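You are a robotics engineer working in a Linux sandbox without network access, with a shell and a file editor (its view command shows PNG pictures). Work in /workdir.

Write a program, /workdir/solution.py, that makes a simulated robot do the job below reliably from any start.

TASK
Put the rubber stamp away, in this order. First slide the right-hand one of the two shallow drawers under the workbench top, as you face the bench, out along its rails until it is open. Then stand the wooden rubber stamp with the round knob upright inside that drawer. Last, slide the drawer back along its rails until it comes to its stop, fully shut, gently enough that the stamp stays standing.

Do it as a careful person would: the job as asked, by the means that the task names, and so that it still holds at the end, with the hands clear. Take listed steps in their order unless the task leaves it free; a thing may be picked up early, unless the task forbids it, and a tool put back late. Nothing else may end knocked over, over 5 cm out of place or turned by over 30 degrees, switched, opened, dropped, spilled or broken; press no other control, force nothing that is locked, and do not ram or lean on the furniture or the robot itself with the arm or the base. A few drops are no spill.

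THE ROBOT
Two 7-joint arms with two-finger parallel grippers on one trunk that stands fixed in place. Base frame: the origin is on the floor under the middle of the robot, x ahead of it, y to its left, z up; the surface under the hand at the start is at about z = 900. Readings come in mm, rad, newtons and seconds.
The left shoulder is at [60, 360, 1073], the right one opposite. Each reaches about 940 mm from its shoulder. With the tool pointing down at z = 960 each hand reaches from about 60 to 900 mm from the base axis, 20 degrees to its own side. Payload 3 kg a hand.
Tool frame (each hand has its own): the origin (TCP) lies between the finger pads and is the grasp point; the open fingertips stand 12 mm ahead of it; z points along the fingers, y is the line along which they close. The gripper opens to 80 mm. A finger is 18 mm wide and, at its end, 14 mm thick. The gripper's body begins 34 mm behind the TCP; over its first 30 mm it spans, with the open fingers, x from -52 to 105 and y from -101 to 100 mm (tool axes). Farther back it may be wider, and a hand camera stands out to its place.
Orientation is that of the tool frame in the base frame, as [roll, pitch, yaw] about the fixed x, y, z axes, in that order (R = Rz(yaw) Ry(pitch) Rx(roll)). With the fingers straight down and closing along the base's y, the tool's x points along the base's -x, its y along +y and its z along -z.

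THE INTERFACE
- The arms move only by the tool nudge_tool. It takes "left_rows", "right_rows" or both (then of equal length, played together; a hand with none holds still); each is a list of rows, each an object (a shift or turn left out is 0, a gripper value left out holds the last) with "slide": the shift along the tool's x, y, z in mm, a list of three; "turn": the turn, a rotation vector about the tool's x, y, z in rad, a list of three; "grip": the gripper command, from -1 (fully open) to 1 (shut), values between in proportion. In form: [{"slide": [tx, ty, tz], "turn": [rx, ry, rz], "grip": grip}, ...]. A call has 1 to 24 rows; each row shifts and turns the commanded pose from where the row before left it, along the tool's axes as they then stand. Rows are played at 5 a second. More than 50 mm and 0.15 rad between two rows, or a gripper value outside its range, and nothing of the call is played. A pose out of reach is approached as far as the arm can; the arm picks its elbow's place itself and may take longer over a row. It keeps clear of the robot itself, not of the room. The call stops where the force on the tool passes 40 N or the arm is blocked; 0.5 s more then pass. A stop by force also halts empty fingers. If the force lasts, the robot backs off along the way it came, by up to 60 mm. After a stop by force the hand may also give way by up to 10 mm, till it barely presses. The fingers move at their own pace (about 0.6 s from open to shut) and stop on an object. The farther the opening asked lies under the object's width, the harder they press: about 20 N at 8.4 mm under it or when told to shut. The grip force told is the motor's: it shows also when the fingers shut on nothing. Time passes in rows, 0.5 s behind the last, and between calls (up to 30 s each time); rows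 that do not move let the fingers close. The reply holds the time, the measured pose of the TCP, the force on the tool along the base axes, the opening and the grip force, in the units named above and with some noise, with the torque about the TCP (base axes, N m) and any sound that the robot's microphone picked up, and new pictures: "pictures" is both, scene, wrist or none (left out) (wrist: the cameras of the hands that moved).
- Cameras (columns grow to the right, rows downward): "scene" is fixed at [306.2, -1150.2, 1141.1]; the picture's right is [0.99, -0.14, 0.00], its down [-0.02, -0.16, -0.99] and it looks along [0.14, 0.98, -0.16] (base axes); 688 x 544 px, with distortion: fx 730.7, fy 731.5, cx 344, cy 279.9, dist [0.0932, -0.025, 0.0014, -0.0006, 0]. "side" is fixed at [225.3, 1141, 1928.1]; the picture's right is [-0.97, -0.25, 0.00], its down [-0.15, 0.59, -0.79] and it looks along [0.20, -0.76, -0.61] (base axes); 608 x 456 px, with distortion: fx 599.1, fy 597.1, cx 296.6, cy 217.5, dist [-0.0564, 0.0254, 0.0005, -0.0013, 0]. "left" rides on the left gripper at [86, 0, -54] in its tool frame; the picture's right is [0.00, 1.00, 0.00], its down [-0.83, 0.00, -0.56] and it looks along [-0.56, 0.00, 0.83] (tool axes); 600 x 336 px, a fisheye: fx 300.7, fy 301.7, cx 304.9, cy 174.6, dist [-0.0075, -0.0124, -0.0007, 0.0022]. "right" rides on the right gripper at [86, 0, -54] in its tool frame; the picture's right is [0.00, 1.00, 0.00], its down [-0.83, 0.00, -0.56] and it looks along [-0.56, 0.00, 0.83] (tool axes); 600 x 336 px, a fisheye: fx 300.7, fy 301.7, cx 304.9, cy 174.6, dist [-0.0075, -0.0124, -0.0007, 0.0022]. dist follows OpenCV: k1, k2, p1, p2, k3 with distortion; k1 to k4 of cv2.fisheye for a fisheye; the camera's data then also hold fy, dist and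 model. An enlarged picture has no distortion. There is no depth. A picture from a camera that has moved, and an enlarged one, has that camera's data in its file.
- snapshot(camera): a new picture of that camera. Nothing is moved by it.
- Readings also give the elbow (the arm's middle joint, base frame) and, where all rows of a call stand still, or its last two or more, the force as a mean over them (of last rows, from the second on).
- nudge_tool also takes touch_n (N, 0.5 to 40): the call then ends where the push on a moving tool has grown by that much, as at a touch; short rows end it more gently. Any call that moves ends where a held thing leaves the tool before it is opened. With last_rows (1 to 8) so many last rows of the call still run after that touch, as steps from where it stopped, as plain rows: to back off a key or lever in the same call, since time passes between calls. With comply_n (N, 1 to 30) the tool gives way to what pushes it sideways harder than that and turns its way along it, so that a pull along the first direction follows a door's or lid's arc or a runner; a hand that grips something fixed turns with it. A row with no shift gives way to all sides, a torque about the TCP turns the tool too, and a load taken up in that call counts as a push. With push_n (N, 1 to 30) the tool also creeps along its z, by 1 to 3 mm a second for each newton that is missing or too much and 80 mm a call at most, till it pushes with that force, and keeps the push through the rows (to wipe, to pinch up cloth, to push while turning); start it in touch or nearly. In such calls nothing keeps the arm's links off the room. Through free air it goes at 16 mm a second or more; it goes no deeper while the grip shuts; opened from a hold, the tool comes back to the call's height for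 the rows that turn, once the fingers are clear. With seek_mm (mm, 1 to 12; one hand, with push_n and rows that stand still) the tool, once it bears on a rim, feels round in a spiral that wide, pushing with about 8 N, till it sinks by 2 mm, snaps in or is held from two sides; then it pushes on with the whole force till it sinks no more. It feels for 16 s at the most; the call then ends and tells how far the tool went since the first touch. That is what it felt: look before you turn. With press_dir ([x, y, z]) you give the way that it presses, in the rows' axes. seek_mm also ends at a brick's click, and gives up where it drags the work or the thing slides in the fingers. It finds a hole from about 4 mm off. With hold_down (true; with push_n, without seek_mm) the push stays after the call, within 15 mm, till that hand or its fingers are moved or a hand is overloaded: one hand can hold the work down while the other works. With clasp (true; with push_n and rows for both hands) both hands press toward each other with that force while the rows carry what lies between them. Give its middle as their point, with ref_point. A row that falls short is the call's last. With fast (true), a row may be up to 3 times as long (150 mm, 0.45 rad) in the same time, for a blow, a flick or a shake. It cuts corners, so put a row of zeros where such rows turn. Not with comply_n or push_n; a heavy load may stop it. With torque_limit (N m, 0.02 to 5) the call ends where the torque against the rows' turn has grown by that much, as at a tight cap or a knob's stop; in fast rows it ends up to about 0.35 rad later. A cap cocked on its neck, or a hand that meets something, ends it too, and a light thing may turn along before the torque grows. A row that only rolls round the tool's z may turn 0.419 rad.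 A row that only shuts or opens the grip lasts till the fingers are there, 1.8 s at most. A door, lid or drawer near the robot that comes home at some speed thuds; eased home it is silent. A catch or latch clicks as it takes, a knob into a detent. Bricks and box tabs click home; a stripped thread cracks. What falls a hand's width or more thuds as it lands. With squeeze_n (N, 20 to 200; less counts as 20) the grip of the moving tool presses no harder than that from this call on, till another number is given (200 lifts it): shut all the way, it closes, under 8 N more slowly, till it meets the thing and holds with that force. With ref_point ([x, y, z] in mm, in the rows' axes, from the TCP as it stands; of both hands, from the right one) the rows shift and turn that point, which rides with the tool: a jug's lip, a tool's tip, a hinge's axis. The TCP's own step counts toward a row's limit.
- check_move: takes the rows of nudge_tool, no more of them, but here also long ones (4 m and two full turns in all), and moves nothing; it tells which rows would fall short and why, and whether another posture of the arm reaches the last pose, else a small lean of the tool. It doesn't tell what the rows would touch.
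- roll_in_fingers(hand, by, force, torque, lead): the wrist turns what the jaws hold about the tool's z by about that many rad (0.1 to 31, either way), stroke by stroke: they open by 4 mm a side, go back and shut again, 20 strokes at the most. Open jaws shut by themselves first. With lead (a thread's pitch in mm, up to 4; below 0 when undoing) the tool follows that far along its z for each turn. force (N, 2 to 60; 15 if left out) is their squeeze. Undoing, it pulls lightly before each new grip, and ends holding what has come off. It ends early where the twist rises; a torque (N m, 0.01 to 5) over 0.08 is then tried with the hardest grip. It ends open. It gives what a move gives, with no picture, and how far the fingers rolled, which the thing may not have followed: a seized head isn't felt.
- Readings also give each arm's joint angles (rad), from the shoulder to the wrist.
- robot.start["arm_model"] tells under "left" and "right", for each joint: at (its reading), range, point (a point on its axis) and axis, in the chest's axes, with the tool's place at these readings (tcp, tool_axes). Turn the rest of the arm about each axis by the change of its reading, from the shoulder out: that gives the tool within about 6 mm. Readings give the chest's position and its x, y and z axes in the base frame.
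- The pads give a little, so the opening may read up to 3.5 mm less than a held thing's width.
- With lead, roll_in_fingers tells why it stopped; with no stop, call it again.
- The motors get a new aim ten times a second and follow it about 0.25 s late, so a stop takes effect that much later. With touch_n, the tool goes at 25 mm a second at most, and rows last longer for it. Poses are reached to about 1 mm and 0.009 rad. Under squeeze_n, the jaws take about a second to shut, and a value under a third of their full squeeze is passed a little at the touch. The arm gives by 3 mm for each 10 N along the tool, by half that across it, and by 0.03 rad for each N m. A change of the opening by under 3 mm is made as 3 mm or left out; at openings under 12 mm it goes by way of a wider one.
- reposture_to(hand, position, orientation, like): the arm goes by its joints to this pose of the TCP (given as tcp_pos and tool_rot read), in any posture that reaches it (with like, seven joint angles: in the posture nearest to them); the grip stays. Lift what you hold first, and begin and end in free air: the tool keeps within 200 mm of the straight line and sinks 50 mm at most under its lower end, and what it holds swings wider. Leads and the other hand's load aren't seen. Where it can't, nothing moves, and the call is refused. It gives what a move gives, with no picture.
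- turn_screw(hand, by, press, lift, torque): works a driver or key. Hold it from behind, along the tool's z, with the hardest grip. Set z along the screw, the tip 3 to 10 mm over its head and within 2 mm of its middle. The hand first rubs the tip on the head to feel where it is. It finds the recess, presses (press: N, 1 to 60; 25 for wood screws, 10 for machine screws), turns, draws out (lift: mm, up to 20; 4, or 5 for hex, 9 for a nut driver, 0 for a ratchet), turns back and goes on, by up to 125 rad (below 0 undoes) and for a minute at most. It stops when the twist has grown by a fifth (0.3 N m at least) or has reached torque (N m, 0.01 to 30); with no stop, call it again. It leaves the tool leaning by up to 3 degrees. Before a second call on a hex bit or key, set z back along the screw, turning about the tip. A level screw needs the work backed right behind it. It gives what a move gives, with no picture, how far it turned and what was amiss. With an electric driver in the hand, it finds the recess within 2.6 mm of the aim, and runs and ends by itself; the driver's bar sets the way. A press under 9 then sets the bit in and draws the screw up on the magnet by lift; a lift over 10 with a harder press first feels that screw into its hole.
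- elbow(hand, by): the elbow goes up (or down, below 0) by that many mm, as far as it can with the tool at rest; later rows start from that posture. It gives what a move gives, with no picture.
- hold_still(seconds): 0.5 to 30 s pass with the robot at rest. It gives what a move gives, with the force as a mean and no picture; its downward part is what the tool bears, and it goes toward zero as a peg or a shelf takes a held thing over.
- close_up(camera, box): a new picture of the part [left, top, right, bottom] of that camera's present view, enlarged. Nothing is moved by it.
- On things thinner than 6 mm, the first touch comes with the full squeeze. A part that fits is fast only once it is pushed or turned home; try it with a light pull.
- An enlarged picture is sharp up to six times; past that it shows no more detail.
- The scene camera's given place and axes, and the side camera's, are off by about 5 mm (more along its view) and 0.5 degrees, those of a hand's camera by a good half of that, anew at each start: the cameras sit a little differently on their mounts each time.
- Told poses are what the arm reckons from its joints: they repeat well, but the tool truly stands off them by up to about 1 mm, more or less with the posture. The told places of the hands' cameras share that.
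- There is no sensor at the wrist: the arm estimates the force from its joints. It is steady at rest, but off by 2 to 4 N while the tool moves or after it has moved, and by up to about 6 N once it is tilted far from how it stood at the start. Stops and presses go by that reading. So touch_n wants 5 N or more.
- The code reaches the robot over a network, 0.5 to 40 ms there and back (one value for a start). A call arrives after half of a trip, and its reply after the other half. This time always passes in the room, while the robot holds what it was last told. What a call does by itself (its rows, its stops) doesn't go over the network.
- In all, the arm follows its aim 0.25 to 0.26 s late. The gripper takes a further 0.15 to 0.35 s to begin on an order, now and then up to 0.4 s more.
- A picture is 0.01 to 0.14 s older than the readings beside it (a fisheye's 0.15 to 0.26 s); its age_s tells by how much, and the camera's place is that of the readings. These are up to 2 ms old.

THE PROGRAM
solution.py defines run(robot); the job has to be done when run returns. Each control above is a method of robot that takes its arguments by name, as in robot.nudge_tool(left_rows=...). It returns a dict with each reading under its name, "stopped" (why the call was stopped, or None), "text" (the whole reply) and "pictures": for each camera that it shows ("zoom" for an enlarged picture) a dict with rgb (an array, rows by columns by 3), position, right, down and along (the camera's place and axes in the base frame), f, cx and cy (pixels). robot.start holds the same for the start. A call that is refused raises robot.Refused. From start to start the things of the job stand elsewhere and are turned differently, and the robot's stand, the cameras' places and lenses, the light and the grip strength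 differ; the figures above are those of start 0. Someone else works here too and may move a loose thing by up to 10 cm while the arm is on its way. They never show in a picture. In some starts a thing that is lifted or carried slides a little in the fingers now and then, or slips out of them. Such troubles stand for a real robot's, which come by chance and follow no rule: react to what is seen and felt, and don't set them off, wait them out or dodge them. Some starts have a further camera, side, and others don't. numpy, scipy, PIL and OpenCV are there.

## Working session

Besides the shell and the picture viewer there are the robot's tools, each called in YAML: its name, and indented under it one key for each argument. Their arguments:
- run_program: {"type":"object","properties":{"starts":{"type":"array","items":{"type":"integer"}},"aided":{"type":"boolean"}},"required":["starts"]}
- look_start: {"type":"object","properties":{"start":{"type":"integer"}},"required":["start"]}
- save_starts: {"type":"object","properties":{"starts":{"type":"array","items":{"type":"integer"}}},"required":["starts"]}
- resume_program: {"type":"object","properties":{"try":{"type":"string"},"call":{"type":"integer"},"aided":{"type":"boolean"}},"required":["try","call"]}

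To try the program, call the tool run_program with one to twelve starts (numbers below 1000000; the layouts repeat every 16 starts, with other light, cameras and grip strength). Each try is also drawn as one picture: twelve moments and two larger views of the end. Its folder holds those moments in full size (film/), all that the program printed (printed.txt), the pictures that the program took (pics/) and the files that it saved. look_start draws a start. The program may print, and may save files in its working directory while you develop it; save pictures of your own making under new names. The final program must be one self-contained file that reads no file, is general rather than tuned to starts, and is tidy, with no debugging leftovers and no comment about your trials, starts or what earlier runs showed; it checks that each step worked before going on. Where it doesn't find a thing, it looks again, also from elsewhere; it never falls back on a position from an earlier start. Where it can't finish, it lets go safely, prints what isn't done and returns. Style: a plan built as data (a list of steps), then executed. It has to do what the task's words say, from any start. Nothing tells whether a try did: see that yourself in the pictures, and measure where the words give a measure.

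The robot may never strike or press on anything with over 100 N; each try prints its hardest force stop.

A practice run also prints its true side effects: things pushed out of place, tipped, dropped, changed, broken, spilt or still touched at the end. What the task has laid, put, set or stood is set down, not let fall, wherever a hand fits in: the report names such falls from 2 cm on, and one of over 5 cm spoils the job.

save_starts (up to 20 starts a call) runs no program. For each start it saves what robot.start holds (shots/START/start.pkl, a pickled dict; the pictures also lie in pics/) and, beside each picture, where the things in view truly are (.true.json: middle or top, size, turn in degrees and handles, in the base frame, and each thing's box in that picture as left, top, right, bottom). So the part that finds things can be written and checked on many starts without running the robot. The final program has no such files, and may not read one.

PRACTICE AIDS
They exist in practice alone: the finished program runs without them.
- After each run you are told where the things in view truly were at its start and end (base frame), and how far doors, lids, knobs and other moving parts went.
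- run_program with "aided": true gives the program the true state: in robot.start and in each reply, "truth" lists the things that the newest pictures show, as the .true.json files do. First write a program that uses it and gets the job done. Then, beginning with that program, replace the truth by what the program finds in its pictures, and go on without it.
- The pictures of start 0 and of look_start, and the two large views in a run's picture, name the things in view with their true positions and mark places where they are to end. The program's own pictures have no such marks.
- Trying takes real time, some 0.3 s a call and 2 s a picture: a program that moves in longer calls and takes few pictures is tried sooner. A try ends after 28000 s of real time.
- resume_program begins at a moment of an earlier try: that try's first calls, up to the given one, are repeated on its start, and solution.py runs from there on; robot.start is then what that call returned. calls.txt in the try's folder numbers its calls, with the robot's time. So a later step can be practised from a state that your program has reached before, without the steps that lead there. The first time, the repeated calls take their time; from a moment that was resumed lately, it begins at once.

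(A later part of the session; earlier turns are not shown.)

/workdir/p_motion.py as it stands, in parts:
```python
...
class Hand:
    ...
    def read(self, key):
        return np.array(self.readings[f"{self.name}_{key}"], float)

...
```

run_program:
  starts: [13,15]
  aided: true

```text
start 13: the program ran to its end; ended at 134 s after 81 calls; force stops 0; side effects: none; picture: runs/008_start13/film.png
truly, at the start (base frame, mm): right dispatch bench drawer middle [845.0, 41.0, 778.0], slid to 0.0 (shut 0.0, open 415.0); rubber stamp middle [917.0, 277.0, 939.0], turned -76.0 degrees; stock card middle [738.0, 250.0, 900.0], turned -85.0 degrees; stock card middle [748.0, 410.0, 900.0], turned -90.0 degrees; boxed bulb middle [778.0, 570.0, 957.0], turned -77.0 degrees
truly, at the end (base frame, mm): right dispatch bench drawer middle [845.0, 41.0, 778.0], slid to 0.0 (shut 0.0, open 415.0); rubber stamp middle [951.0, 190.0, 786.0], turned -70.0 degrees; stock card middle [738.0, 250.0, 900.0], turned -85.0 degrees
truly, parts that move: right dispatch bench drawer slides from 0 (shut) to 415 (open) mm: 0 at the start, 0 to 415 on the way, 0 at the end; desk fan vanes turns from 0 (shut) to 180 (open) degrees: 0 at the start, 0 to 0 on the way, 0 at the end; desk fan speed dial turns from 0 (shut) to 120 (open) degrees: 0 at the start, 0 to 0 on the way, 0 at the end; ink pad lid turns from 0 (shut) to 180 (open) degrees: 180 at the start, 180 to 180 on the way, 180 at the end; right open carton flap turns from 0 (shut) to 150 (open) degrees: 118 at the start, 118 to 118 on the way, 118 at the end; front open carton flap turns from 0 (shut) to 150 (open) degrees: 135 at the start, 135 to 135 on the way, 135 at the end

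   see grasped ([917.0, 276.0, 939.0], -76.0, 0)
lift       left t=76.7 p=[917.0, 277.4, 1006.1] F=[-1.0, 2.0, -3.5] w=30.4 g=23.2 q=[0.0, 0.8, 0.1, 1.3, -0.1, 0.3, 0.1] 
   see lifted ([917.0, 277.0, 984.0], -76.0, 0)
carried    left t=80.5 p=[534.3, 189.8, 1005.8] F=[-0.5, 2.5, -0.9] w=30.4 g=23.1 q=[1.3, -0.3, -1.0, 2.6, -1.5, 0.4, 1.6] 
   see carried ([535.0, 190.0, 985.0], -70.0, 0)
lowered    left t=84.3 p=[534.4, 191.2, 833.6] F=[0.2, 0.2, -0.2] w=30.4 g=22.8 q=[2.0, -1.3, -1.8, 2.6, -2.4, 1.2, 1.6] 
   see lowered ([535.0, 191.0, 813.0], -70.0, 0)
down       left t=86.7 p=[535.1, 190.6, 806.2] F=[-0.9, 2.7, 0.4] w=30.4 g=23.3 q=[2.0, -1.4, -1.9, 2.5, -2.5, 1.2, 1.7] ['stopped in row 9 (left hand): the force on the tool changed by as much as was asked; the commanded pose now li']
   off [ 1.1 -0.4 -2.8]
   see placed ([536.0, 191.0, 786.0], -70.0, 0)
   see above ([536.0, 191.0, 786.0], -70.0, 0)
regrip     right t=110.5 p=[247.9, 41.2, 799.3] F=[-2.9, 1.1, -0.9] w=11.7 g=23.1 q=[0.6, 0.4, 0.6, 2.5, -1.6, 0.9, -2.0] 
slide      right t=113.2 p=[370.4, 41.3, 799.4] F=[-4.7, -0.2, -2.2] w=12.1 g=22.6 q=[0.5, 0.5, 0.5, 2.4, -1.8, 0.8, -2.2] 
slide      right t=115.9 p=[494.0, 41.0, 799.5] F=[-3.2, 4.2, -1.2] w=11.7 g=23.2 q=[0.4, 0.6, 0.4, 2.1, -1.8, 0.7, -2.4] 
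slide      right t=117.0 p=[513.3, 40.9, 799.3] F=[-4.4, 0.2, -2.0] w=11.7 g=22.8 q=[0.5, 0.6, 0.4, 2.1, -2.1, 0.9, -2.1] 
slide      right t=118.0 p=[533.9, 41.2, 798.5] F=[-0.9, 1.2, -5.9] w=11.3 g=23.0 q=[0.6, 0.7, 0.3, 2.1, -2.2, 1.2, -2.0] 
slide      right t=119.1 p=[553.5, 41.2, 798.2] F=[-3.5, 0.6, -2.9] w=11.3 g=23.0 q=[0.7, 0.8, 0.2, 2.1, -2.3, 1.5, -1.9] 
slide      right t=121.2 p=[633.4, 41.2, 798.2] F=[-1.4, 2.6, -3.6] w=11.3 g=23.0 q=[0.6, 0.9, 0.2, 1.9, -2.4, 1.4, -1.9] 
slide      right t=123.7 p=[657.6, 41.2, 798.4] F=[7.3, 3.0, -3.4] w=11.3 g=22.9 q=[0.6, 0.9, 0.1, 1.8, -2.4, 1.3, -1.9] 
slide      right t=125.9 p=[663.0, 41.1, 798.2] F=[-1.1, 0.4, -3.2] w=11.3 g=22.6 q=[0.6, 0.9, 0.2, 1.8, -2.4, 1.3, -1.9] ['heard: click', 'stopped in row 8 (right hand): the force on the tool changed by as much as was asked; the commanded pose now l']
   stop at [-1.   0.1  0.2] stopped in row 8 (right hand): the force on the tool changed by as much as was a
poke       right t=131.8 p=[645.3, 42.0, 799.9] F=[0.8, 3.8, -2.4] w=0.0 g=17.0 q=[0.6, 0.9, 0.1, 1.8, -2.4, 1.3, -1.9] ['stopped in row 5 (right hand): the force on the tool changed by as much as was asked; the commanded pose now l']

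start 15: the program ran to its end; ended at 120 s after 80 calls; force stops 0; side effects: none; picture: runs/008_start15/film.png
truly, at the start (base frame, mm): right dispatch bench drawer middle [662.0, -533.0, 778.0], slid to 0.0 (shut 0.0, open 415.0); rubber stamp middle [486.0, -561.0, 939.0], turned 123.0 degrees; stock card middle [734.0, -310.0, 900.0], turned -130.0 degrees; stock card middle [854.0, -204.0, 900.0], turned -135.0 degrees; desk fan vanes middle [446.0, -828.0, 1165.0], turned to 0.0 degrees (shut 0.0, open 180.0)
truly, at the end (base frame, mm): right dispatch bench drawer middle [662.0, -533.0, 778.0], slid to 0.0 (shut 0.0, open 415.0); rubber stamp middle [530.0, -603.0, 786.0], turned 123.0 degrees; stock card middle [734.0, -310.0, 900.0], turned -130.0 degrees; ink pad middle [769.0, -472.0, 907.0], turned -135.0 degrees
truly, parts that move: right dispatch bench drawer slides from 0 (shut) to 415 (open) mm: 0 at the start, 0 to 236.4 on the way, 0 at the end; desk fan vanes turns from 0 (shut) to 180 (open) degrees: 0 at the start, 0 to 0 on the way, 0 at the end; desk fan speed dial turns from 0 (shut) to 120 (open) degrees: 0 at the start, 0 to 0 on the way, 0 at the end; ink pad lid turns from 0 (shut) to 180 (open) degrees: 180 at the start, 180 to 180 on the way, 180 at the end; spray bottle trigger turns from 0 (shut) to 20 (open) degrees: -0 at the start, -0 to -0 on the way, -0 at the end
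 off [ 1.31067812  0.08932188 -0.7       ]
   see placed ([362.0, -436.0, 786.0], 123.0, 0)
   see above ([362.0, -436.0, 786.0], 123.0, 0)
regrip     right t=95.5 p=[365.8, -236.6, 800.2] F=[-3.2, 1.7, 2.2] w=11.6 g=38.5 q=[0.5, 0.2, 0.1, 2.8, -1.6, 0.7, -1.8] 
slide      right t=96.6 p=[389.9, -260.5, 800.1] F=[-5.0, 3.3, 0.5] w=11.6 g=38.8 q=[0.4, 0.2, 0.1, 2.8, -1.7, 0.7, -1.9] 
slide      right t=97.7 p=[413.4, -284.4, 799.9] F=[-5.4, 0.8, -0.1] w=11.6 g=39.4 q=[0.3, 0.2, 0.0, 2.7, -1.7, 0.7, -1.9] 
slide      right t=98.8 p=[427.5, -298.1, 800.1] F=[-8.6, 0.2, -1.6] w=11.5 g=39.2 q=[0.4, 0.3, 0.1, 2.7, -1.8, 1.0, -1.7] 
slide      right t=100.0 p=[441.0, -311.7, 799.6] F=[-5.1, 1.5, 0.0] w=11.2 g=39.1 q=[0.5, 0.4, 0.1, 2.7, -1.8, 1.3, -1.6] 
slide      right t=101.1 p=[455.1, -325.4, 798.4] F=[-9.2, 0.3, -3.7] w=11.3 g=39.3 q=[0.6, 0.6, 0.0, 2.6, -1.7, 1.6, -1.5] 
slide      right t=103.4 p=[511.9, -382.7, 798.3] F=[-6.9, 0.2, -3.6] w=11.2 g=39.0 q=[0.5, 0.7, -0.1, 2.5, -1.9, 1.5, -1.5] 
slide      right t=106.1 p=[529.5, -400.1, 798.3] F=[1.8, -5.0, -5.2] w=11.2 g=39.1 q=[0.5, 0.7, -0.1, 2.5, -2.0, 1.5, -1.5] 
slide      right t=108.2 p=[530.6, -401.2, 798.4] F=[-3.0, 0.4, -0.2] w=11.2 g=38.9 q=[0.5, 0.7, -0.1, 2.5, -2.0, 1.5, -1.5] ['heard: click', 'stopped in row 8 (right hand): the force on the tool changed by as much as was asked; the commanded pose now l']
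   stop at [-5.09116882  0.28284271  0.4       ] stopped in row 8 (right hand): the force on the tool changed by as much as was a
slide      right t=109.6 p=[530.6, -401.2, 798.4] F=[-2.9, 0.4, -0.5] w=11.2 g=39.0 q=[0.5, 0.7, -0.1, 2.5, -2.0, 1.5, -1.5] ['stopped in row 5 (right hand): the force on the tool changed by as much as was asked; the commanded pose now l']
   stop at [-5.09116882  0.28284271  0.4       ] stopped in row 5 (right hand): the force on the tool changed by as much as was a
slide      right t=111.1 p=[530.6, -401.2, 798.5] F=[-2.9, 0.4, -1.0] w=11.2 g=38.7 q=[0.5, 0.7, -0.1, 2.5, -2.0, 1.5, -1.5] ['stopped in row 5 (right hand): the force on the tool changed by as much as was asked; the commanded pose now l']
   stop at [-5.09116882  0.28284271  0.5       ] stopped in row 5 (right hand): the force on the tool changed by as much as was a
poke       right t=116.5 p=[520.8, -391.7, 797.5] F=[-3.3, -0.6, 1.6] w=0.0 g=29.2 q=[0.5, 0.7, -0.1, 2.5, -2.0, 1.5, -1.5] ['stopped in row 5 (right hand): the force on the tool changed by as much as was asked; the commanded pose now l']
```

```bash
cd /workdir && ls && cat p_head.py p_motion.py body.py
```

```text
body.py
brief.sh
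cam.py
kin.py
kin_core.py
lib0.py
p_head.py
p_motion.py
pics
runs
sheet.py
shots
solution.py
start0
t1.py
t2.py
tools_list.py
v
"""Put the rubber stamp away in the right-hand drawer of the workbench.

Lengths are mm, angles rad, forces N; positions are in the robot's base frame.
"""
from dataclasses import dataclass
from itertools import product
from typing import Callable

import cv2
import numpy as np
from scipy.optimize import least_squares, minimize
from scipy.spatial.transform import Rotation

UP = np.array([0.0, 0.0, 1.0])

# The robot.
SHOULDER = {"left": np.array([60.0, 360.0, 1073.0]), "right": np.array([60.0, -360.0, 1073.0])}
PARK = {"left": np.array([330.0, 420.0, 1200.0]), "right": np.array([330.0, -420.0, 1200.0])}
STAND_FRONT, STAND_HALF_WIDTH = 160.0, 490.0
WRIST_OVER_TOOL = [1.0, 0.3, -0.1, 2.2, -1.7, 0.7, -2.3]
ELBOW_UP = [0.5, 0.0, 0.2, 1.9, 0.0, 1.25, 0.7]
FULL_OPENING, FINGERTIP = 80.0, 12.0
GIVE_ALONG, GIVE_ACROSS = 0.3, 0.15

# The bench, measured from the middle of the shut drawer's handle bar.
TOP_Z, TOP_THICKNESS, TOP_OVERHANG = 900.0, 36.0, 16.0
BAR_BELOW_TOP, BAR_FROM_END, BAR_RADIUS = 102.0, 518.0, 6.0
FRONT_OUTER, FRONT_INNER, FRONT_ABOVE_BAR = 40.0, 58.0, 60.0
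DRAWER_HALF_WIDTH, DRAWER_INNER_HALF_WIDTH, FLOOR_BELOW_BAR = 422.0, 390.0, 51.0
LONGEST_PULL, LEAST_OPEN = 450.0, 210.0

# The stamp, measured from the middle of its sole.
KNOB_HEIGHT, KNOB_WIDTH = 62.0, 30.0


class Failed(Exception):
    """A step did not do what it should."""


# ---------------------------------------------------------------- geometry

def unit(v):
    return v / np.linalg.norm(v)


def wrap(angle):
    return (angle + np.pi) % (2 * np.pi) - np.pi


def heading(yaw):
    return np.array([np.cos(yaw), np.sin(yaw), 0.0])


def pointing_down(yaw, lean=0.0):
    """Tool axes with the fingers down, leaning toward yaw; the camera rides behind them."""
    z = np.sin(lean) * heading(yaw) - np.cos(lean) * UP
    y = heading(yaw + np.pi / 2)
    return np.column_stack([np.cross(y, z), y, z])


def facing_bar(yaw, dip, hand):
    """Tool axes for a level bar: the jaws close across it, the fingers dip below the horizontal."""
    z = np.cos(dip) * heading(yaw) - np.sin(dip) * UP
    x = heading(yaw + np.pi / 2) * (1 if hand == "right" else -1)
    return np.column_stack([x, np.cross(z, x), z])


@dataclass
class Bench:
    """The bench's frame: from the shut handle's middle, into the bench, to the left and up."""
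    bar: np.ndarray
    yaw: float

    @property
    def axes(self):
        return np.column_stack([heading(self.yaw), heading(self.yaw + np.pi / 2), UP])

    @property
    def floor_z(self):
        return self.bar[2] - FLOOR_BELOW_BAR

    def at(self, inward=0.0, left=0.0, up=0.0):
        return self.bar + self.axes @ [inward, left, up]

    def local(self, points):
        return (points - self.bar) @ self.axes


# ---------------------------------------------------------------- motion

class Hand:
    """One arm. All hands share the latest readings."""

    def __init__(self, robot, name, readings):
        self.robot, self.name, self.readings = robot, name, readings

    def read(self, key):
        return np.array(self.readings[f"{self.name}_{key}"], float)

    @property
    def pos(self):
        return self.read("tcp_pos")

    @property
    def rot(self):
        return Rotation.from_euler("xyz", self.read("tool_rot")).as_matrix()

    @property
    def width(self):
        return float(self.read("gripper_width"))

    @property
    def force(self):
        return self.read("contact_force")

    def rows(self, path, step, turn=0.14):
        """Rows that lead in straight lines through the poses of path."""
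        pos, rot, rows = self.pos, self.rot, []
        for goal, goal_rot in path:
            twist = Rotation.from_matrix(rot.T @ goal_rot).as_rotvec()
            count = int(np.ceil(max(np.linalg.norm(goal - pos) / step, np.linalg.norm(twist) / turn, 1)))
            for _ in range(count):
                rows.append({"slide": (rot.T @ (goal - pos) / count).tolist(), "turn": (twist / count).tolist()})
                rot = rot @ Rotation.from_rotvec(twist / count).as_matrix()
            pos = goal
        return rows

    def play(self, rows, **options):
        """Play rows; returns why they ended early, or None."""
        for first in range(0, len(rows), 24):
            reply = self.robot.nudge_tool(**{f"{self.name}_rows": rows[first:first + 24]}, **options)
            self.readings.update(reply)
            if reply["stopped"]:
                return reply["stopped"]
            if "out of reach" in reply["text"]:
                return "out of reach"
        return None

    def shift(self, by, rot=None, step=10.0, **options):
        """Move the commanded pose by a vector; returns why that ended early, or None."""
        return self.play(self.rows([(self.pos + by, self.rot if rot is None else rot)], step), **options)

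    def follow(self, path, step=45.0, **options):
        """Go through the poses of path in free air."""
        why = self.play(self.rows(path, step), **options)
        if not why and np.linalg.norm(self.pos - path[-1][0]) > 2.5:
            why = self.play(self.rows(path[-1:], step), **options)
        if why:
            raise Failed(f"the {self.name} hand did not get there ({why})")

    def goto(self, pos, rot=None, **options):
        self.follow([(pos, self.rot if rot is None else rot)], **options)

    def feel(self, direction, distance, touch_n=7.0):
        """Creep along direction; True if the tool met something."""
        why = self.shift(direction * distance, step=4.0, touch_n=touch_n)
        if why == "out of reach":
            raise Failed(f"the {self.name} hand did not get there ({why})")
        return why is not None

    def can_follow(self, path):
        reply = self.robot.check_move(**{f"{self.name}_rows": self.rows(path, step=4000.0, turn=7.0)})
        return "fall short" not in reply["text"]

    def reposture(self, pos, rot, like):
        orientation = Rotation.from_matrix(rot).as_euler("xyz").tolist()
        self.readings.update(self.robot.reposture_to(
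            hand=self.name, position=pos.tolist(), orientation=orientation, like=like))
        if self.readings["stopped"] or np.linalg.norm(self.pos - pos) > 15:
            raise Failed(f"the {self.name} arm did not change its posture")

    def set_jaws(self, opening):
        self.play([{"grip": 1 - 2 * opening / FULL_OPENING}, {}, {}])

    def look(self):
        return self.robot.snapshot(camera=self.name)["pictures"][self.name]


def log(h,tag):
    l=h.readings; n=h.name
    extra=[x for x in l['text'].split('\n') if not x.startswith(('left_','right_','clock','chest')) and 'joints allow' not in x]
    print(f"{tag:10s} {n} t={l['clock']} p={l[n+'_tcp_pos']} F={l[n+'_contact_force']} w={l[n+'_gripper_width']} g={l[n+'_grasp_force']} q={np.round(l[n+'_joint angles'],1).tolist()}",[e[:110] for e in extra] or '')
def tr(r,name):
    for t in r.get('truth',[]):
        if name in t['name']: return t
def see(h,tag):
    r=h.robot.snapshot(camera=h.name); t=tr(r,'stamp')
    print('   see',tag,t and (t['centre'],t['yaw'],t['tilt'])); return t
def relieve(h,bias,along):
    f=h.force-bias; f-=along*(f@along)
    return np.where(np.abs(f)>3,f,0)*GIVE_ACROSS
def slide(h,b,bias,legs):
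    inward=b.axes[:,0]
    for d,dip,step,opt in legs:
        why=h.shift(inward*d+relieve(h,bias,inward),None if dip is None else facing_bar(b.yaw,np.radians(dip),h.name),step=step,**opt); log(h,'slide')
        if why: return why
def run(robot):
    rd=dict(robot.start); H={n:Hand(robot,n,rd) for n in ('left','right')}
    d=tr(robot.start,'drawer'); out=np.array(d['axis']); b=Bench(np.array(d['handles'][0]),np.arctan2(-out[1],-out[0])); inward=b.axes[:,0]
    st=tr(robot.start,'stamp')
    for n in H: H[n].goto(PARK[n],pointing_down(0))
    for n in H: H[n].look()
    h=H['right']
    h.goto(b.at(-150,-200,330),pointing_down(b.yaw)); h.look()
    h.goto(b.at(-110,0,175),pointing_down(b.yaw,0.4)); h.look()
    h.goto(b.at(-170,0,300),pointing_down(b.yaw))
    h.reposture(b.at(-170,0,250),facing_bar(b.yaw,np.radians(48),'right'),WRIST_OVER_TOOL)
    h.goto(b.at(-90,0,0),facing_bar(b.yaw,0,'right')); h.look()
    h.set_jaws(0); h.goto(b.at(-32)); h.feel(inward,30); log(h,'poke')
    h.shift(-inward*6); h.set_jaws(45); h.goto(b.at(3),touch_n=8,step=5); bias=h.force
    h.set_jaws(0); log(h,'grip')
    slide(h,b,bias,[(-4,None,2,{})]*5+[(-90,None,12,{}),(-20,16,10,{}),(-20,32,10,{}),(-20,48,10,{})])
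    lim=415 if abs(b.yaw)<0.1 else 238
    while True:
        left=lim+(20 if lim>400 else 0)+b.local(h.pos)[0]
        if left<4 or slide(h,b,bias,[(-min(left,90),None,5,dict(touch_n=12))]): break
    h.shift(inward*3); grip=h.pos; s=-b.local(grip)[0]; print('opened',s)
    h.set_jaws(32); h.follow([(grip-h.rot[:,2]*35,h.rot),(grip+UP*135-inward*10,h.rot),(b.at(-170,0,250),h.rot)])
    h.reposture(b.at(-170,0,300),pointing_down(b.yaw),ELBOW_UP); h.set_jaws(80)
    t=see(h,'survey') or st
    h.goto(PARK['right'],pointing_down(0))
    for attempt in range(3):
        knob=np.array(t['centre'])+[0,0,23]
        n=min(H,key=lambda n:np.linalg.norm(knob-SHOULDER[n])); h=H[n]
        v=knob-SHOULDER[n]; dist=np.hypot(*v[:2]); yaw=np.arctan2(v[1],v[0])
        lean=np.radians(np.interp(dist,[640,760,870],[0,20,42])) if s>300 else -0.25
        if s<300: yaw=b.yaw
        R=pointing_down(yaw,lean)
        h.follow([(b.at(-120,b.local(knob)[1],330),R),(knob-R[:,2]*110,R)]); log(h,'view')
        t=see(h,'view'); knob=np.array(t['centre'])+[0,0,23]
        h.goto(knob-R[:,2]*55); t=see(h,'near'); k2=np.array(t['centre'])+[0,0,23]
        if np.linalg.norm(k2-knob)>5: continue
        h.goto(knob,step=5,touch_n=8); t=see(h,'at'); k2=np.array(t['centre'])+[0,0,23]
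        if np.linalg.norm(k2-knob)>5: h.goto(knob-R[:,2]*110); continue
        break
    h.set_jaws(0); log(h,'grasp'); see(h,'grasped')
    h.shift(UP*45); log(h,'lift'); see(h,'lifted')
    R2=pointing_down(b.yaw,lean); place=b.at(-100 if s<300 else -130,np.clip(b.local(knob)[1],-150,150),-FLOOR_BELOW_BAR+KNOB_HEIGHT)
    over=place.copy(); over[2]=h.pos[2]
    why=h.shift(over-h.pos,R2,step=25); log(h,'carried'); see(h,'carried')
    why=h.shift(place+UP*25-h.pos,step=20); log(h,'lowered'); see(h,'lowered')
    h.feel(-UP,35,6); log(h,'down'); print('   off',h.pos-place)
    h.set_jaws(70); h.goto(h.pos-h.rot[:,2]*50+UP*50,step=20); see(h,'placed'); h.goto(h.pos+UP*170); see(h,'above')
    h.goto(PARK[h.name],pointing_down(0))
    h=H['right']; h.goto(b.at(-170,0,300),pointing_down(b.yaw)); h.set_jaws(32)
    R=facing_bar(b.yaw,np.radians(48),'right'); h.reposture(b.at(-170,0,250),R,WRIST_OVER_TOOL)
    h.follow([(grip+UP*135-inward*10,R),(grip-R[:,2]*35,R)]); h.look(); h.goto(grip,step=5,touch_n=8); bias=h.force; h.set_jaws(0); log(h,'regrip')
    slide(h,b,bias,[((s-170)/2,None,12,{})]*2+[(20,32,10,{}),(20,16,10,{}),(20,0,10,{}),(80,None,10,{})])
    for i in range(4):
        slide(h,b,bias,[(20,None,2,dict(touch_n=15))])
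        if rd['stopped']: print('   stop at',b.local(h.pos),rd['stopped'][:80])
        if rd['stopped'] and b.local(h.pos)[0]>-4: break
    h.set_jaws(45); h.goto(b.at(-30)); h.set_jaws(0); h.feel(inward,30); log(h,'poke')
    h.goto(b.at(-100)); h.goto(b.at(-170,0,250),R)
```

```bash
cd /workdir && cat cam.py sheet.py brief.sh; ls runs; ls runs/008_start13/pics; cat runs/008_start13/printed.txt | head -80
```

```text
import numpy as np, cv2, json, pickle
def axes(p): return np.array([p['right'],p['down'],p['along']],float)
def project(p,P):
    P=np.asarray(P,float); sh=P.shape[:-1]
    c=(P.reshape(-1,3)-np.asarray(p['position']))@axes(p).T
    d=p.get('dist'); m=p.get('model')
    if m=='fisheye':
        r=np.hypot(c[:,0],c[:,1])+1e-9; t=np.arctan2(r,c[:,2]); t2=t*t
        td=t*(1+t2*(d[0]+t2*(d[1]+t2*(d[2]+t2*d[3]))))
        x,y=c[:,0]*td/r,c[:,1]*td/r
    else:
        x,y=c[:,0]/c[:,2],c[:,1]/c[:,2]
        if d is not None and m:
            r2=x*x+y*y; k=1+r2*(d[0]+r2*(d[1]+r2*d[4]))
            x,y=x*k+2*d[2]*x*y+d[3]*(r2+2*x*x), y*k+d[2]*(r2+2*y*y)+2*d[3]*x*y
    return np.stack([p['f']*x+p['cx'],p.get('fy',p['f'])*y+p['cy']],-1).reshape(sh+(2,))
def rays(p,uv):
    uv=np.asarray(uv,float); sh=uv.shape[:-1]; uv=uv.reshape(-1,2)
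    x=(uv[:,0]-p['cx'])/p['f']; y=(uv[:,1]-p['cy'])/p.get('fy',p['f'])
    d=p.get('dist'); m=p.get('model')
    if m=='fisheye':
        td=np.hypot(x,y)+1e-9; t=td.copy()
        for _ in range(8):
            t2=t*t; t=td/(1+t2*(d[0]+t2*(d[1]+t2*(d[2]+t2*d[3]))))
        c=np.stack([np.sin(t)*x/td,np.sin(t)*y/td,np.cos(t)],-1)
    else:
        if d is not None and m:
            q=cv2.undistortPoints(np.stack([x,y],-1)[:,None],np.eye(3),np.array(d,float))[:,0]; x,y=q[:,0],q[:,1]
        c=np.stack([x,y,np.ones_like(x)],-1); c/=np.linalg.norm(c,axis=1,keepdims=True)
    return (c@axes(p)).reshape(sh+(3,))
def hit(p,uv,ax,val):
    r=rays(p,uv); o=np.asarray(p['position'],float)
    return o+r*((val-o[ax])/r[...,ax])[...,None]
def start(i): return pickle.load(open(f'/workdir/shots/{i}/start.pkl','rb'))
def truth(i):
    out={}
    for c in ('scene','right','left','side'):
        try:
            for t in json.load(open(f'/workdir/shots/{i}/pics/000_{c}.true.json'))['things']: out[t['name']]=t
        except FileNotFoundError: pass
    return out
def load(path):
    p=json.load(open(path[:-4]+'.json')); p['rgb']=cv2.imread(path)[...,::-1].copy(); return p
def ortho(p,o,ex,ey,xr,yr,res):
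    xs=np.arange(xr[0],xr[1],res); ys=np.arange(yr[0],yr[1],res)
    X,Y=np.meshgrid(xs,ys)
    P=np.asarray(o,float)+X[...,None]*np.asarray(ex,float)+Y[...,None]*np.asarray(ey,float)
    uv=project(p,P).astype(np.float32)
    return cv2.remap(p['rgb'],uv[...,0],uv[...,1],cv2.INTER_CUBIC)
import sys,cv2,numpy as np
out=sys.argv[1]; n=int(sys.argv[2]); g=float(sys.argv[3]); fs=sys.argv[4:]
ims=[]
for f in fs:
    im=cv2.imread(f); im=(255*(im/255.)**g).astype(np.uint8)
    cv2.putText(im,'/'.join(f.replace('/pics','').split('/')[-2:]),(5,14),0,0.45,(0,255,255),1); ims.append(im)
H=max(i.shape[0] for i in ims); W=max(i.shape[1] for i in ims)
ims=[cv2.copyMakeBorder(i,0,H-i.shape[0],0,W-i.shape[1],0) for i in ims]
while len(ims)%n: ims.append(ims[0]*0)
cv2.imwrite(out,np.vstack([np.hstack(ims[i:i+n]) for i in range(0,len(ims),n)]))
for r in "$@"; do echo "== $r"; grep -v -e '^slide' $r/printed.txt | cut -c1-210; done
002_start15
003_start13
004_start13
005_start15
005_start6
006_start5
007_start8
008_start13
008_start15
000_left.json
000_left.png
000_right.json
000_right.png
000_scene.json
000_scene.png
000_side.json
000_side.png
003_left.json
003_left.png
004_right.json
004_right.png
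007_right.json
007_right.png
009_right.json
009_right.png
014_right.json
014_right.png
047_right.json
047_right.png
051_left.json
051_left.png
053_left.json
053_left.png
055_left.json
055_left.png
058_left.json
058_left.png
060_left.json
060_left.png
063_left.json
063_left.png
065_left.json
065_left.png
070_left.json
070_left.png
072_left.json
072_left.png
081_right.json
081_right.png
poke       right t=21.3 p=[645.3, 41.0, 798.3] F=[2.3, 2.9, -2.5] w=0.0 g=18.7 q=[0.7, 0.9, 0.1, 1.8, -2.4, 1.3, -1.9] ['stopped in row 6 (right hand): the force on the tool changed by as much as was asked; the commanded pose now l']
grip       right t=26.8 p=[667.1, 40.9, 798.3] F=[0.9, 4.7, -0.4] w=11.3 g=22.9 q=[0.7, 1.0, 0.1, 1.7, -2.4, 1.3, -1.9] 
slide      right t=27.7 p=[666.6, 40.9, 798.3] F=[10.7, 8.4, -3.5] w=11.3 g=23.3 q=[0.7, 0.9, 0.1, 1.8, -2.4, 1.3, -1.9] 
slide      right t=28.8 p=[665.8, 41.0, 798.1] F=[17.2, 9.5, -3.2] w=11.3 g=22.6 q=[0.7, 0.9, 0.1, 1.8, -2.4, 1.3, -1.9] 
slide      right t=29.9 p=[663.6, 41.0, 798.1] F=[21.5, 8.7, -2.1] w=11.3 g=23.0 q=[0.7, 0.9, 0.1, 1.8, -2.4, 1.3, -1.9] 
slide      right t=31.0 p=[657.7, 40.9, 798.3] F=[15.9, 6.3, -3.1] w=11.3 g=23.5 q=[0.7, 0.9, 0.1, 1.8, -2.4, 1.3, -1.9] 
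slide      right t=31.9 p=[652.1, 41.0, 798.3] F=[12.1, 3.8, -2.1] w=11.3 g=23.5 q=[0.7, 0.9, 0.1, 1.8, -2.4, 1.3, -1.9] 
slide      right t=34.1 p=[560.1, 41.1, 798.3] F=[9.1, 0.6, -3.7] w=11.3 g=23.2 q=[0.7, 0.8, 0.2, 2.0, -2.3, 1.5, -1.9] 
slide      right t=35.2 p=[540.1, 41.2, 797.8] F=[8.2, -0.3, -3.0] w=11.3 g=22.9 q=[0.7, 0.7, 0.2, 2.1, -2.2, 1.2, -2.0] 
slide      right t=36.3 p=[520.0, 41.3, 798.3] F=[6.8, 0.4, -1.4] w=11.7 g=22.9 q=[0.5, 0.6, 0.3, 2.1, -2.1, 0.9, -2.1] 
slide      right t=37.4 p=[500.0, 41.6, 799.1] F=[8.7, 6.0, -1.6] w=12.1 g=23.2 q=[0.5, 0.6, 0.3, 2.1, -1.8, 0.6, -2.4] 
slide      right t=41.5 p=[409.0, 41.3, 799.2] F=[7.1, 2.2, -2.0] w=11.7 g=22.9 q=[0.5, 0.5, 0.4, 2.3, -1.8, 0.7, -2.2] 
slide      right t=45.6 p=[320.8, 41.3, 799.4] F=[6.8, 4.6, -1.8] w=11.7 g=22.8 q=[0.6, 0.4, 0.5, 2.4, -1.7, 0.8, -2.1] 
slide      right t=49.6 p=[247.9, 41.3, 799.4] F=[5.5, 4.1, -1.9] w=11.7 g=22.6 q=[0.7, 0.4, 0.6, 2.5, -1.6, 0.9, -2.0] ['stopped in row 17 (right hand): the force on the tool changed by as much as was asked; the commanded pose now ']
opened 416.0
   see survey ([917.0, 277.0, 939.0], -76.0, 0)
view       left t=69.6 p=[846.1, 283.2, 1045.9] F=[-1.7, 3.1, -0.6] w=80.0 g=0.1 q=[-0.0, 0.5, 0.1, 1.7, -0.2, 0.2, 0.1] 
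   see view ([917.0, 277.0, 939.0], -76.0, 0)
   see near ([917.0, 277.0, 939.0], -76.0, 0)
   see at ([917.0, 277.0, 939.0], -76.0, 0)
grasp      left t=75.2 p=[916.9, 277.3, 960.6] F=[0.7, 0.3, -1.0] w=30.4 g=22.8 q=[0.0, 0.9, 0.1, 1.3, -0.2, 0.3, 0.1] 
   see grasped ([917.0, 276.0, 939.0], -76.0, 0)
lift       left t=76.7 p=[917.0, 277.4, 1006.1] F=[-1.0, 2.0, -3.5] w=30.4 g=23.2 q=[0.0, 0.8, 0.1, 1.3, -0.1, 0.3, 0.1] 
   see lifted ([917.0, 277.0, 984.0], -76.0, 0)
carried    left t=80.5 p=[534.3, 189.8, 1005.8] F=[-0.5, 2.5, -0.9] w=30.4 g=23.1 q=[1.3, -0.3, -1.0, 2.6, -1.5, 0.4, 1.6] 
   see carried ([535.0, 190.0, 985.0], -70.0, 0)
lowered    left t=84.3 p=[534.4, 191.2, 833.6] F=[0.2, 0.2, -0.2] w=30.4 g=22.8 q=[2.0, -1.3, -1.8, 2.6, -2.4, 1.2, 1.6] 
   see lowered ([535.0, 191.0, 813.0], -70.0, 0)
down       left t=86.7 p=[535.1, 190.6, 806.2] F=[-0.9, 2.7, 0.4] w=30.4 g=23.3 q=[2.0, -1.4, -1.9, 2.5, -2.5, 1.2, 1.7] ['stopped in row 9 (left hand): the force on the tool changed by as much as was asked; the commanded pose now li']
   off [ 1.1 -0.4 -2.8]
   see placed ([536.0, 191.0, 786.0], -70.0, 0)
   see above ([536.0, 191.0, 786.0], -70.0, 0)
regrip     right t=110.5 p=[247.9, 41.2, 799.3] F=[-2.9, 1.1, -0.9] w=11.7 g=23.1 q=[0.6, 0.4, 0.6, 2.5, -1.6, 0.9, -2.0] 
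slide      right t=113.2 p=[370.4, 41.3, 799.4] F=[-4.7, -0.2, -2.2] w=12.1 g=22.6 q=[0.5, 0.5, 0.5, 2.4, -1.8, 0.8, -2.2] 
slide      right t=115.9 p=[494.0, 41.0, 799.5] F=[-3.2, 4.2, -1.2] w=11.7 g=23.2 q=[0.4, 0.6, 0.4, 2.1, -1.8, 0.7, -2.4] 
slide      right t=117.0 p=[513.3, 40.9, 799.3] F=[-4.4, 0.2, -2.0] w=11.7 g=22.8 q=[0.5, 0.6, 0.4, 2.1, -2.1, 0.9, -2.1] 
slide      right t=118.0 p=[533.9, 41.2, 798.5] F=[-0.9, 1.2, -5.9] w=11.3 g=23.0 q=[0.6, 0.7, 0.3, 2.1, -2.2, 1.2, -2.0] 
slide      right t=119.1 p=[553.5, 41.2, 798.2] F=[-3.5, 0.6, -2.9] w=11.3 g=23.0 q=[0.7, 0.8, 0.2, 2.1, -2.3, 1.5, -1.9] 
slide      right t=121.2 p=[633.4, 41.2, 798.2] F=[-1.4, 2.6, -3.6] w=11.3 g=23.0 q=[0.6, 0.9, 0.2, 1.9, -2.4, 1.4, -1.9] 
slide      right t=123.7 p=[657.6, 41.2, 798.4] F=[7.3, 3.0, -3.4] w=11.3 g=22.9 q=[0.6, 0.9, 0.1, 1.8, -2.4, 1.3, -1.9] 
slide      right t=125.9 p=[663.0, 41.1, 798.2] F=[-1.1, 0.4, -3.2] w=11.3 g=22.6 q=[0.6, 0.9, 0.2, 1.8, -2.4, 1.3, -1.9] ['heard: click', 'stopped in row 8 (right hand): the force on the tool changed by as much as was asked; the commanded pose now l']
   stop at [-1.   0.1  0.2] stopped in row 8 (right hand): the force on the tool changed by as much as was a
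poke       right t=131.8 p=[645.3, 42.0, 799.9] F=[0.8, 3.8, -2.4] w=0.0 g=17.0 q=[0.6, 0.9, 0.1, 1.8, -2.4, 1.3, -1.9] ['stopped in row 5 (right hand): the force on the tool changed by as much as was asked; the commanded pose now l']
```

```bash
cd /workdir && python - <<'E'
s=open('body.py').read()
s="\nimport builtins\ndef print(*a):\n    with open('log.txt','a') as f: builtins.print(*a,file=f)\n"+s
open('body_aided.py','w').write(s)
E
cat p_head.py p_motion.py body_aided.py > solution.py; cat runs/008_start13/pics/051_left.json; ls runs/008_start13
```

```text
{"position": [746.6, 293.1, 1032.0], "right": [0.0997, 0.995, 0.0001], "down": [0.2663, -0.0267, 0.9636], "along": [0.9587, -0.0961, -0.2676], "f": 300.7, "cx": 304.9, "cy": 174.6, "fy": 301.7, "dist": [-0.0075, -0.0124, -0.0007, 0.0022], "model": "fisheye", "age_s": 0.225}calls.txt
film
film.png
pics
printed.txt
solution.py
```

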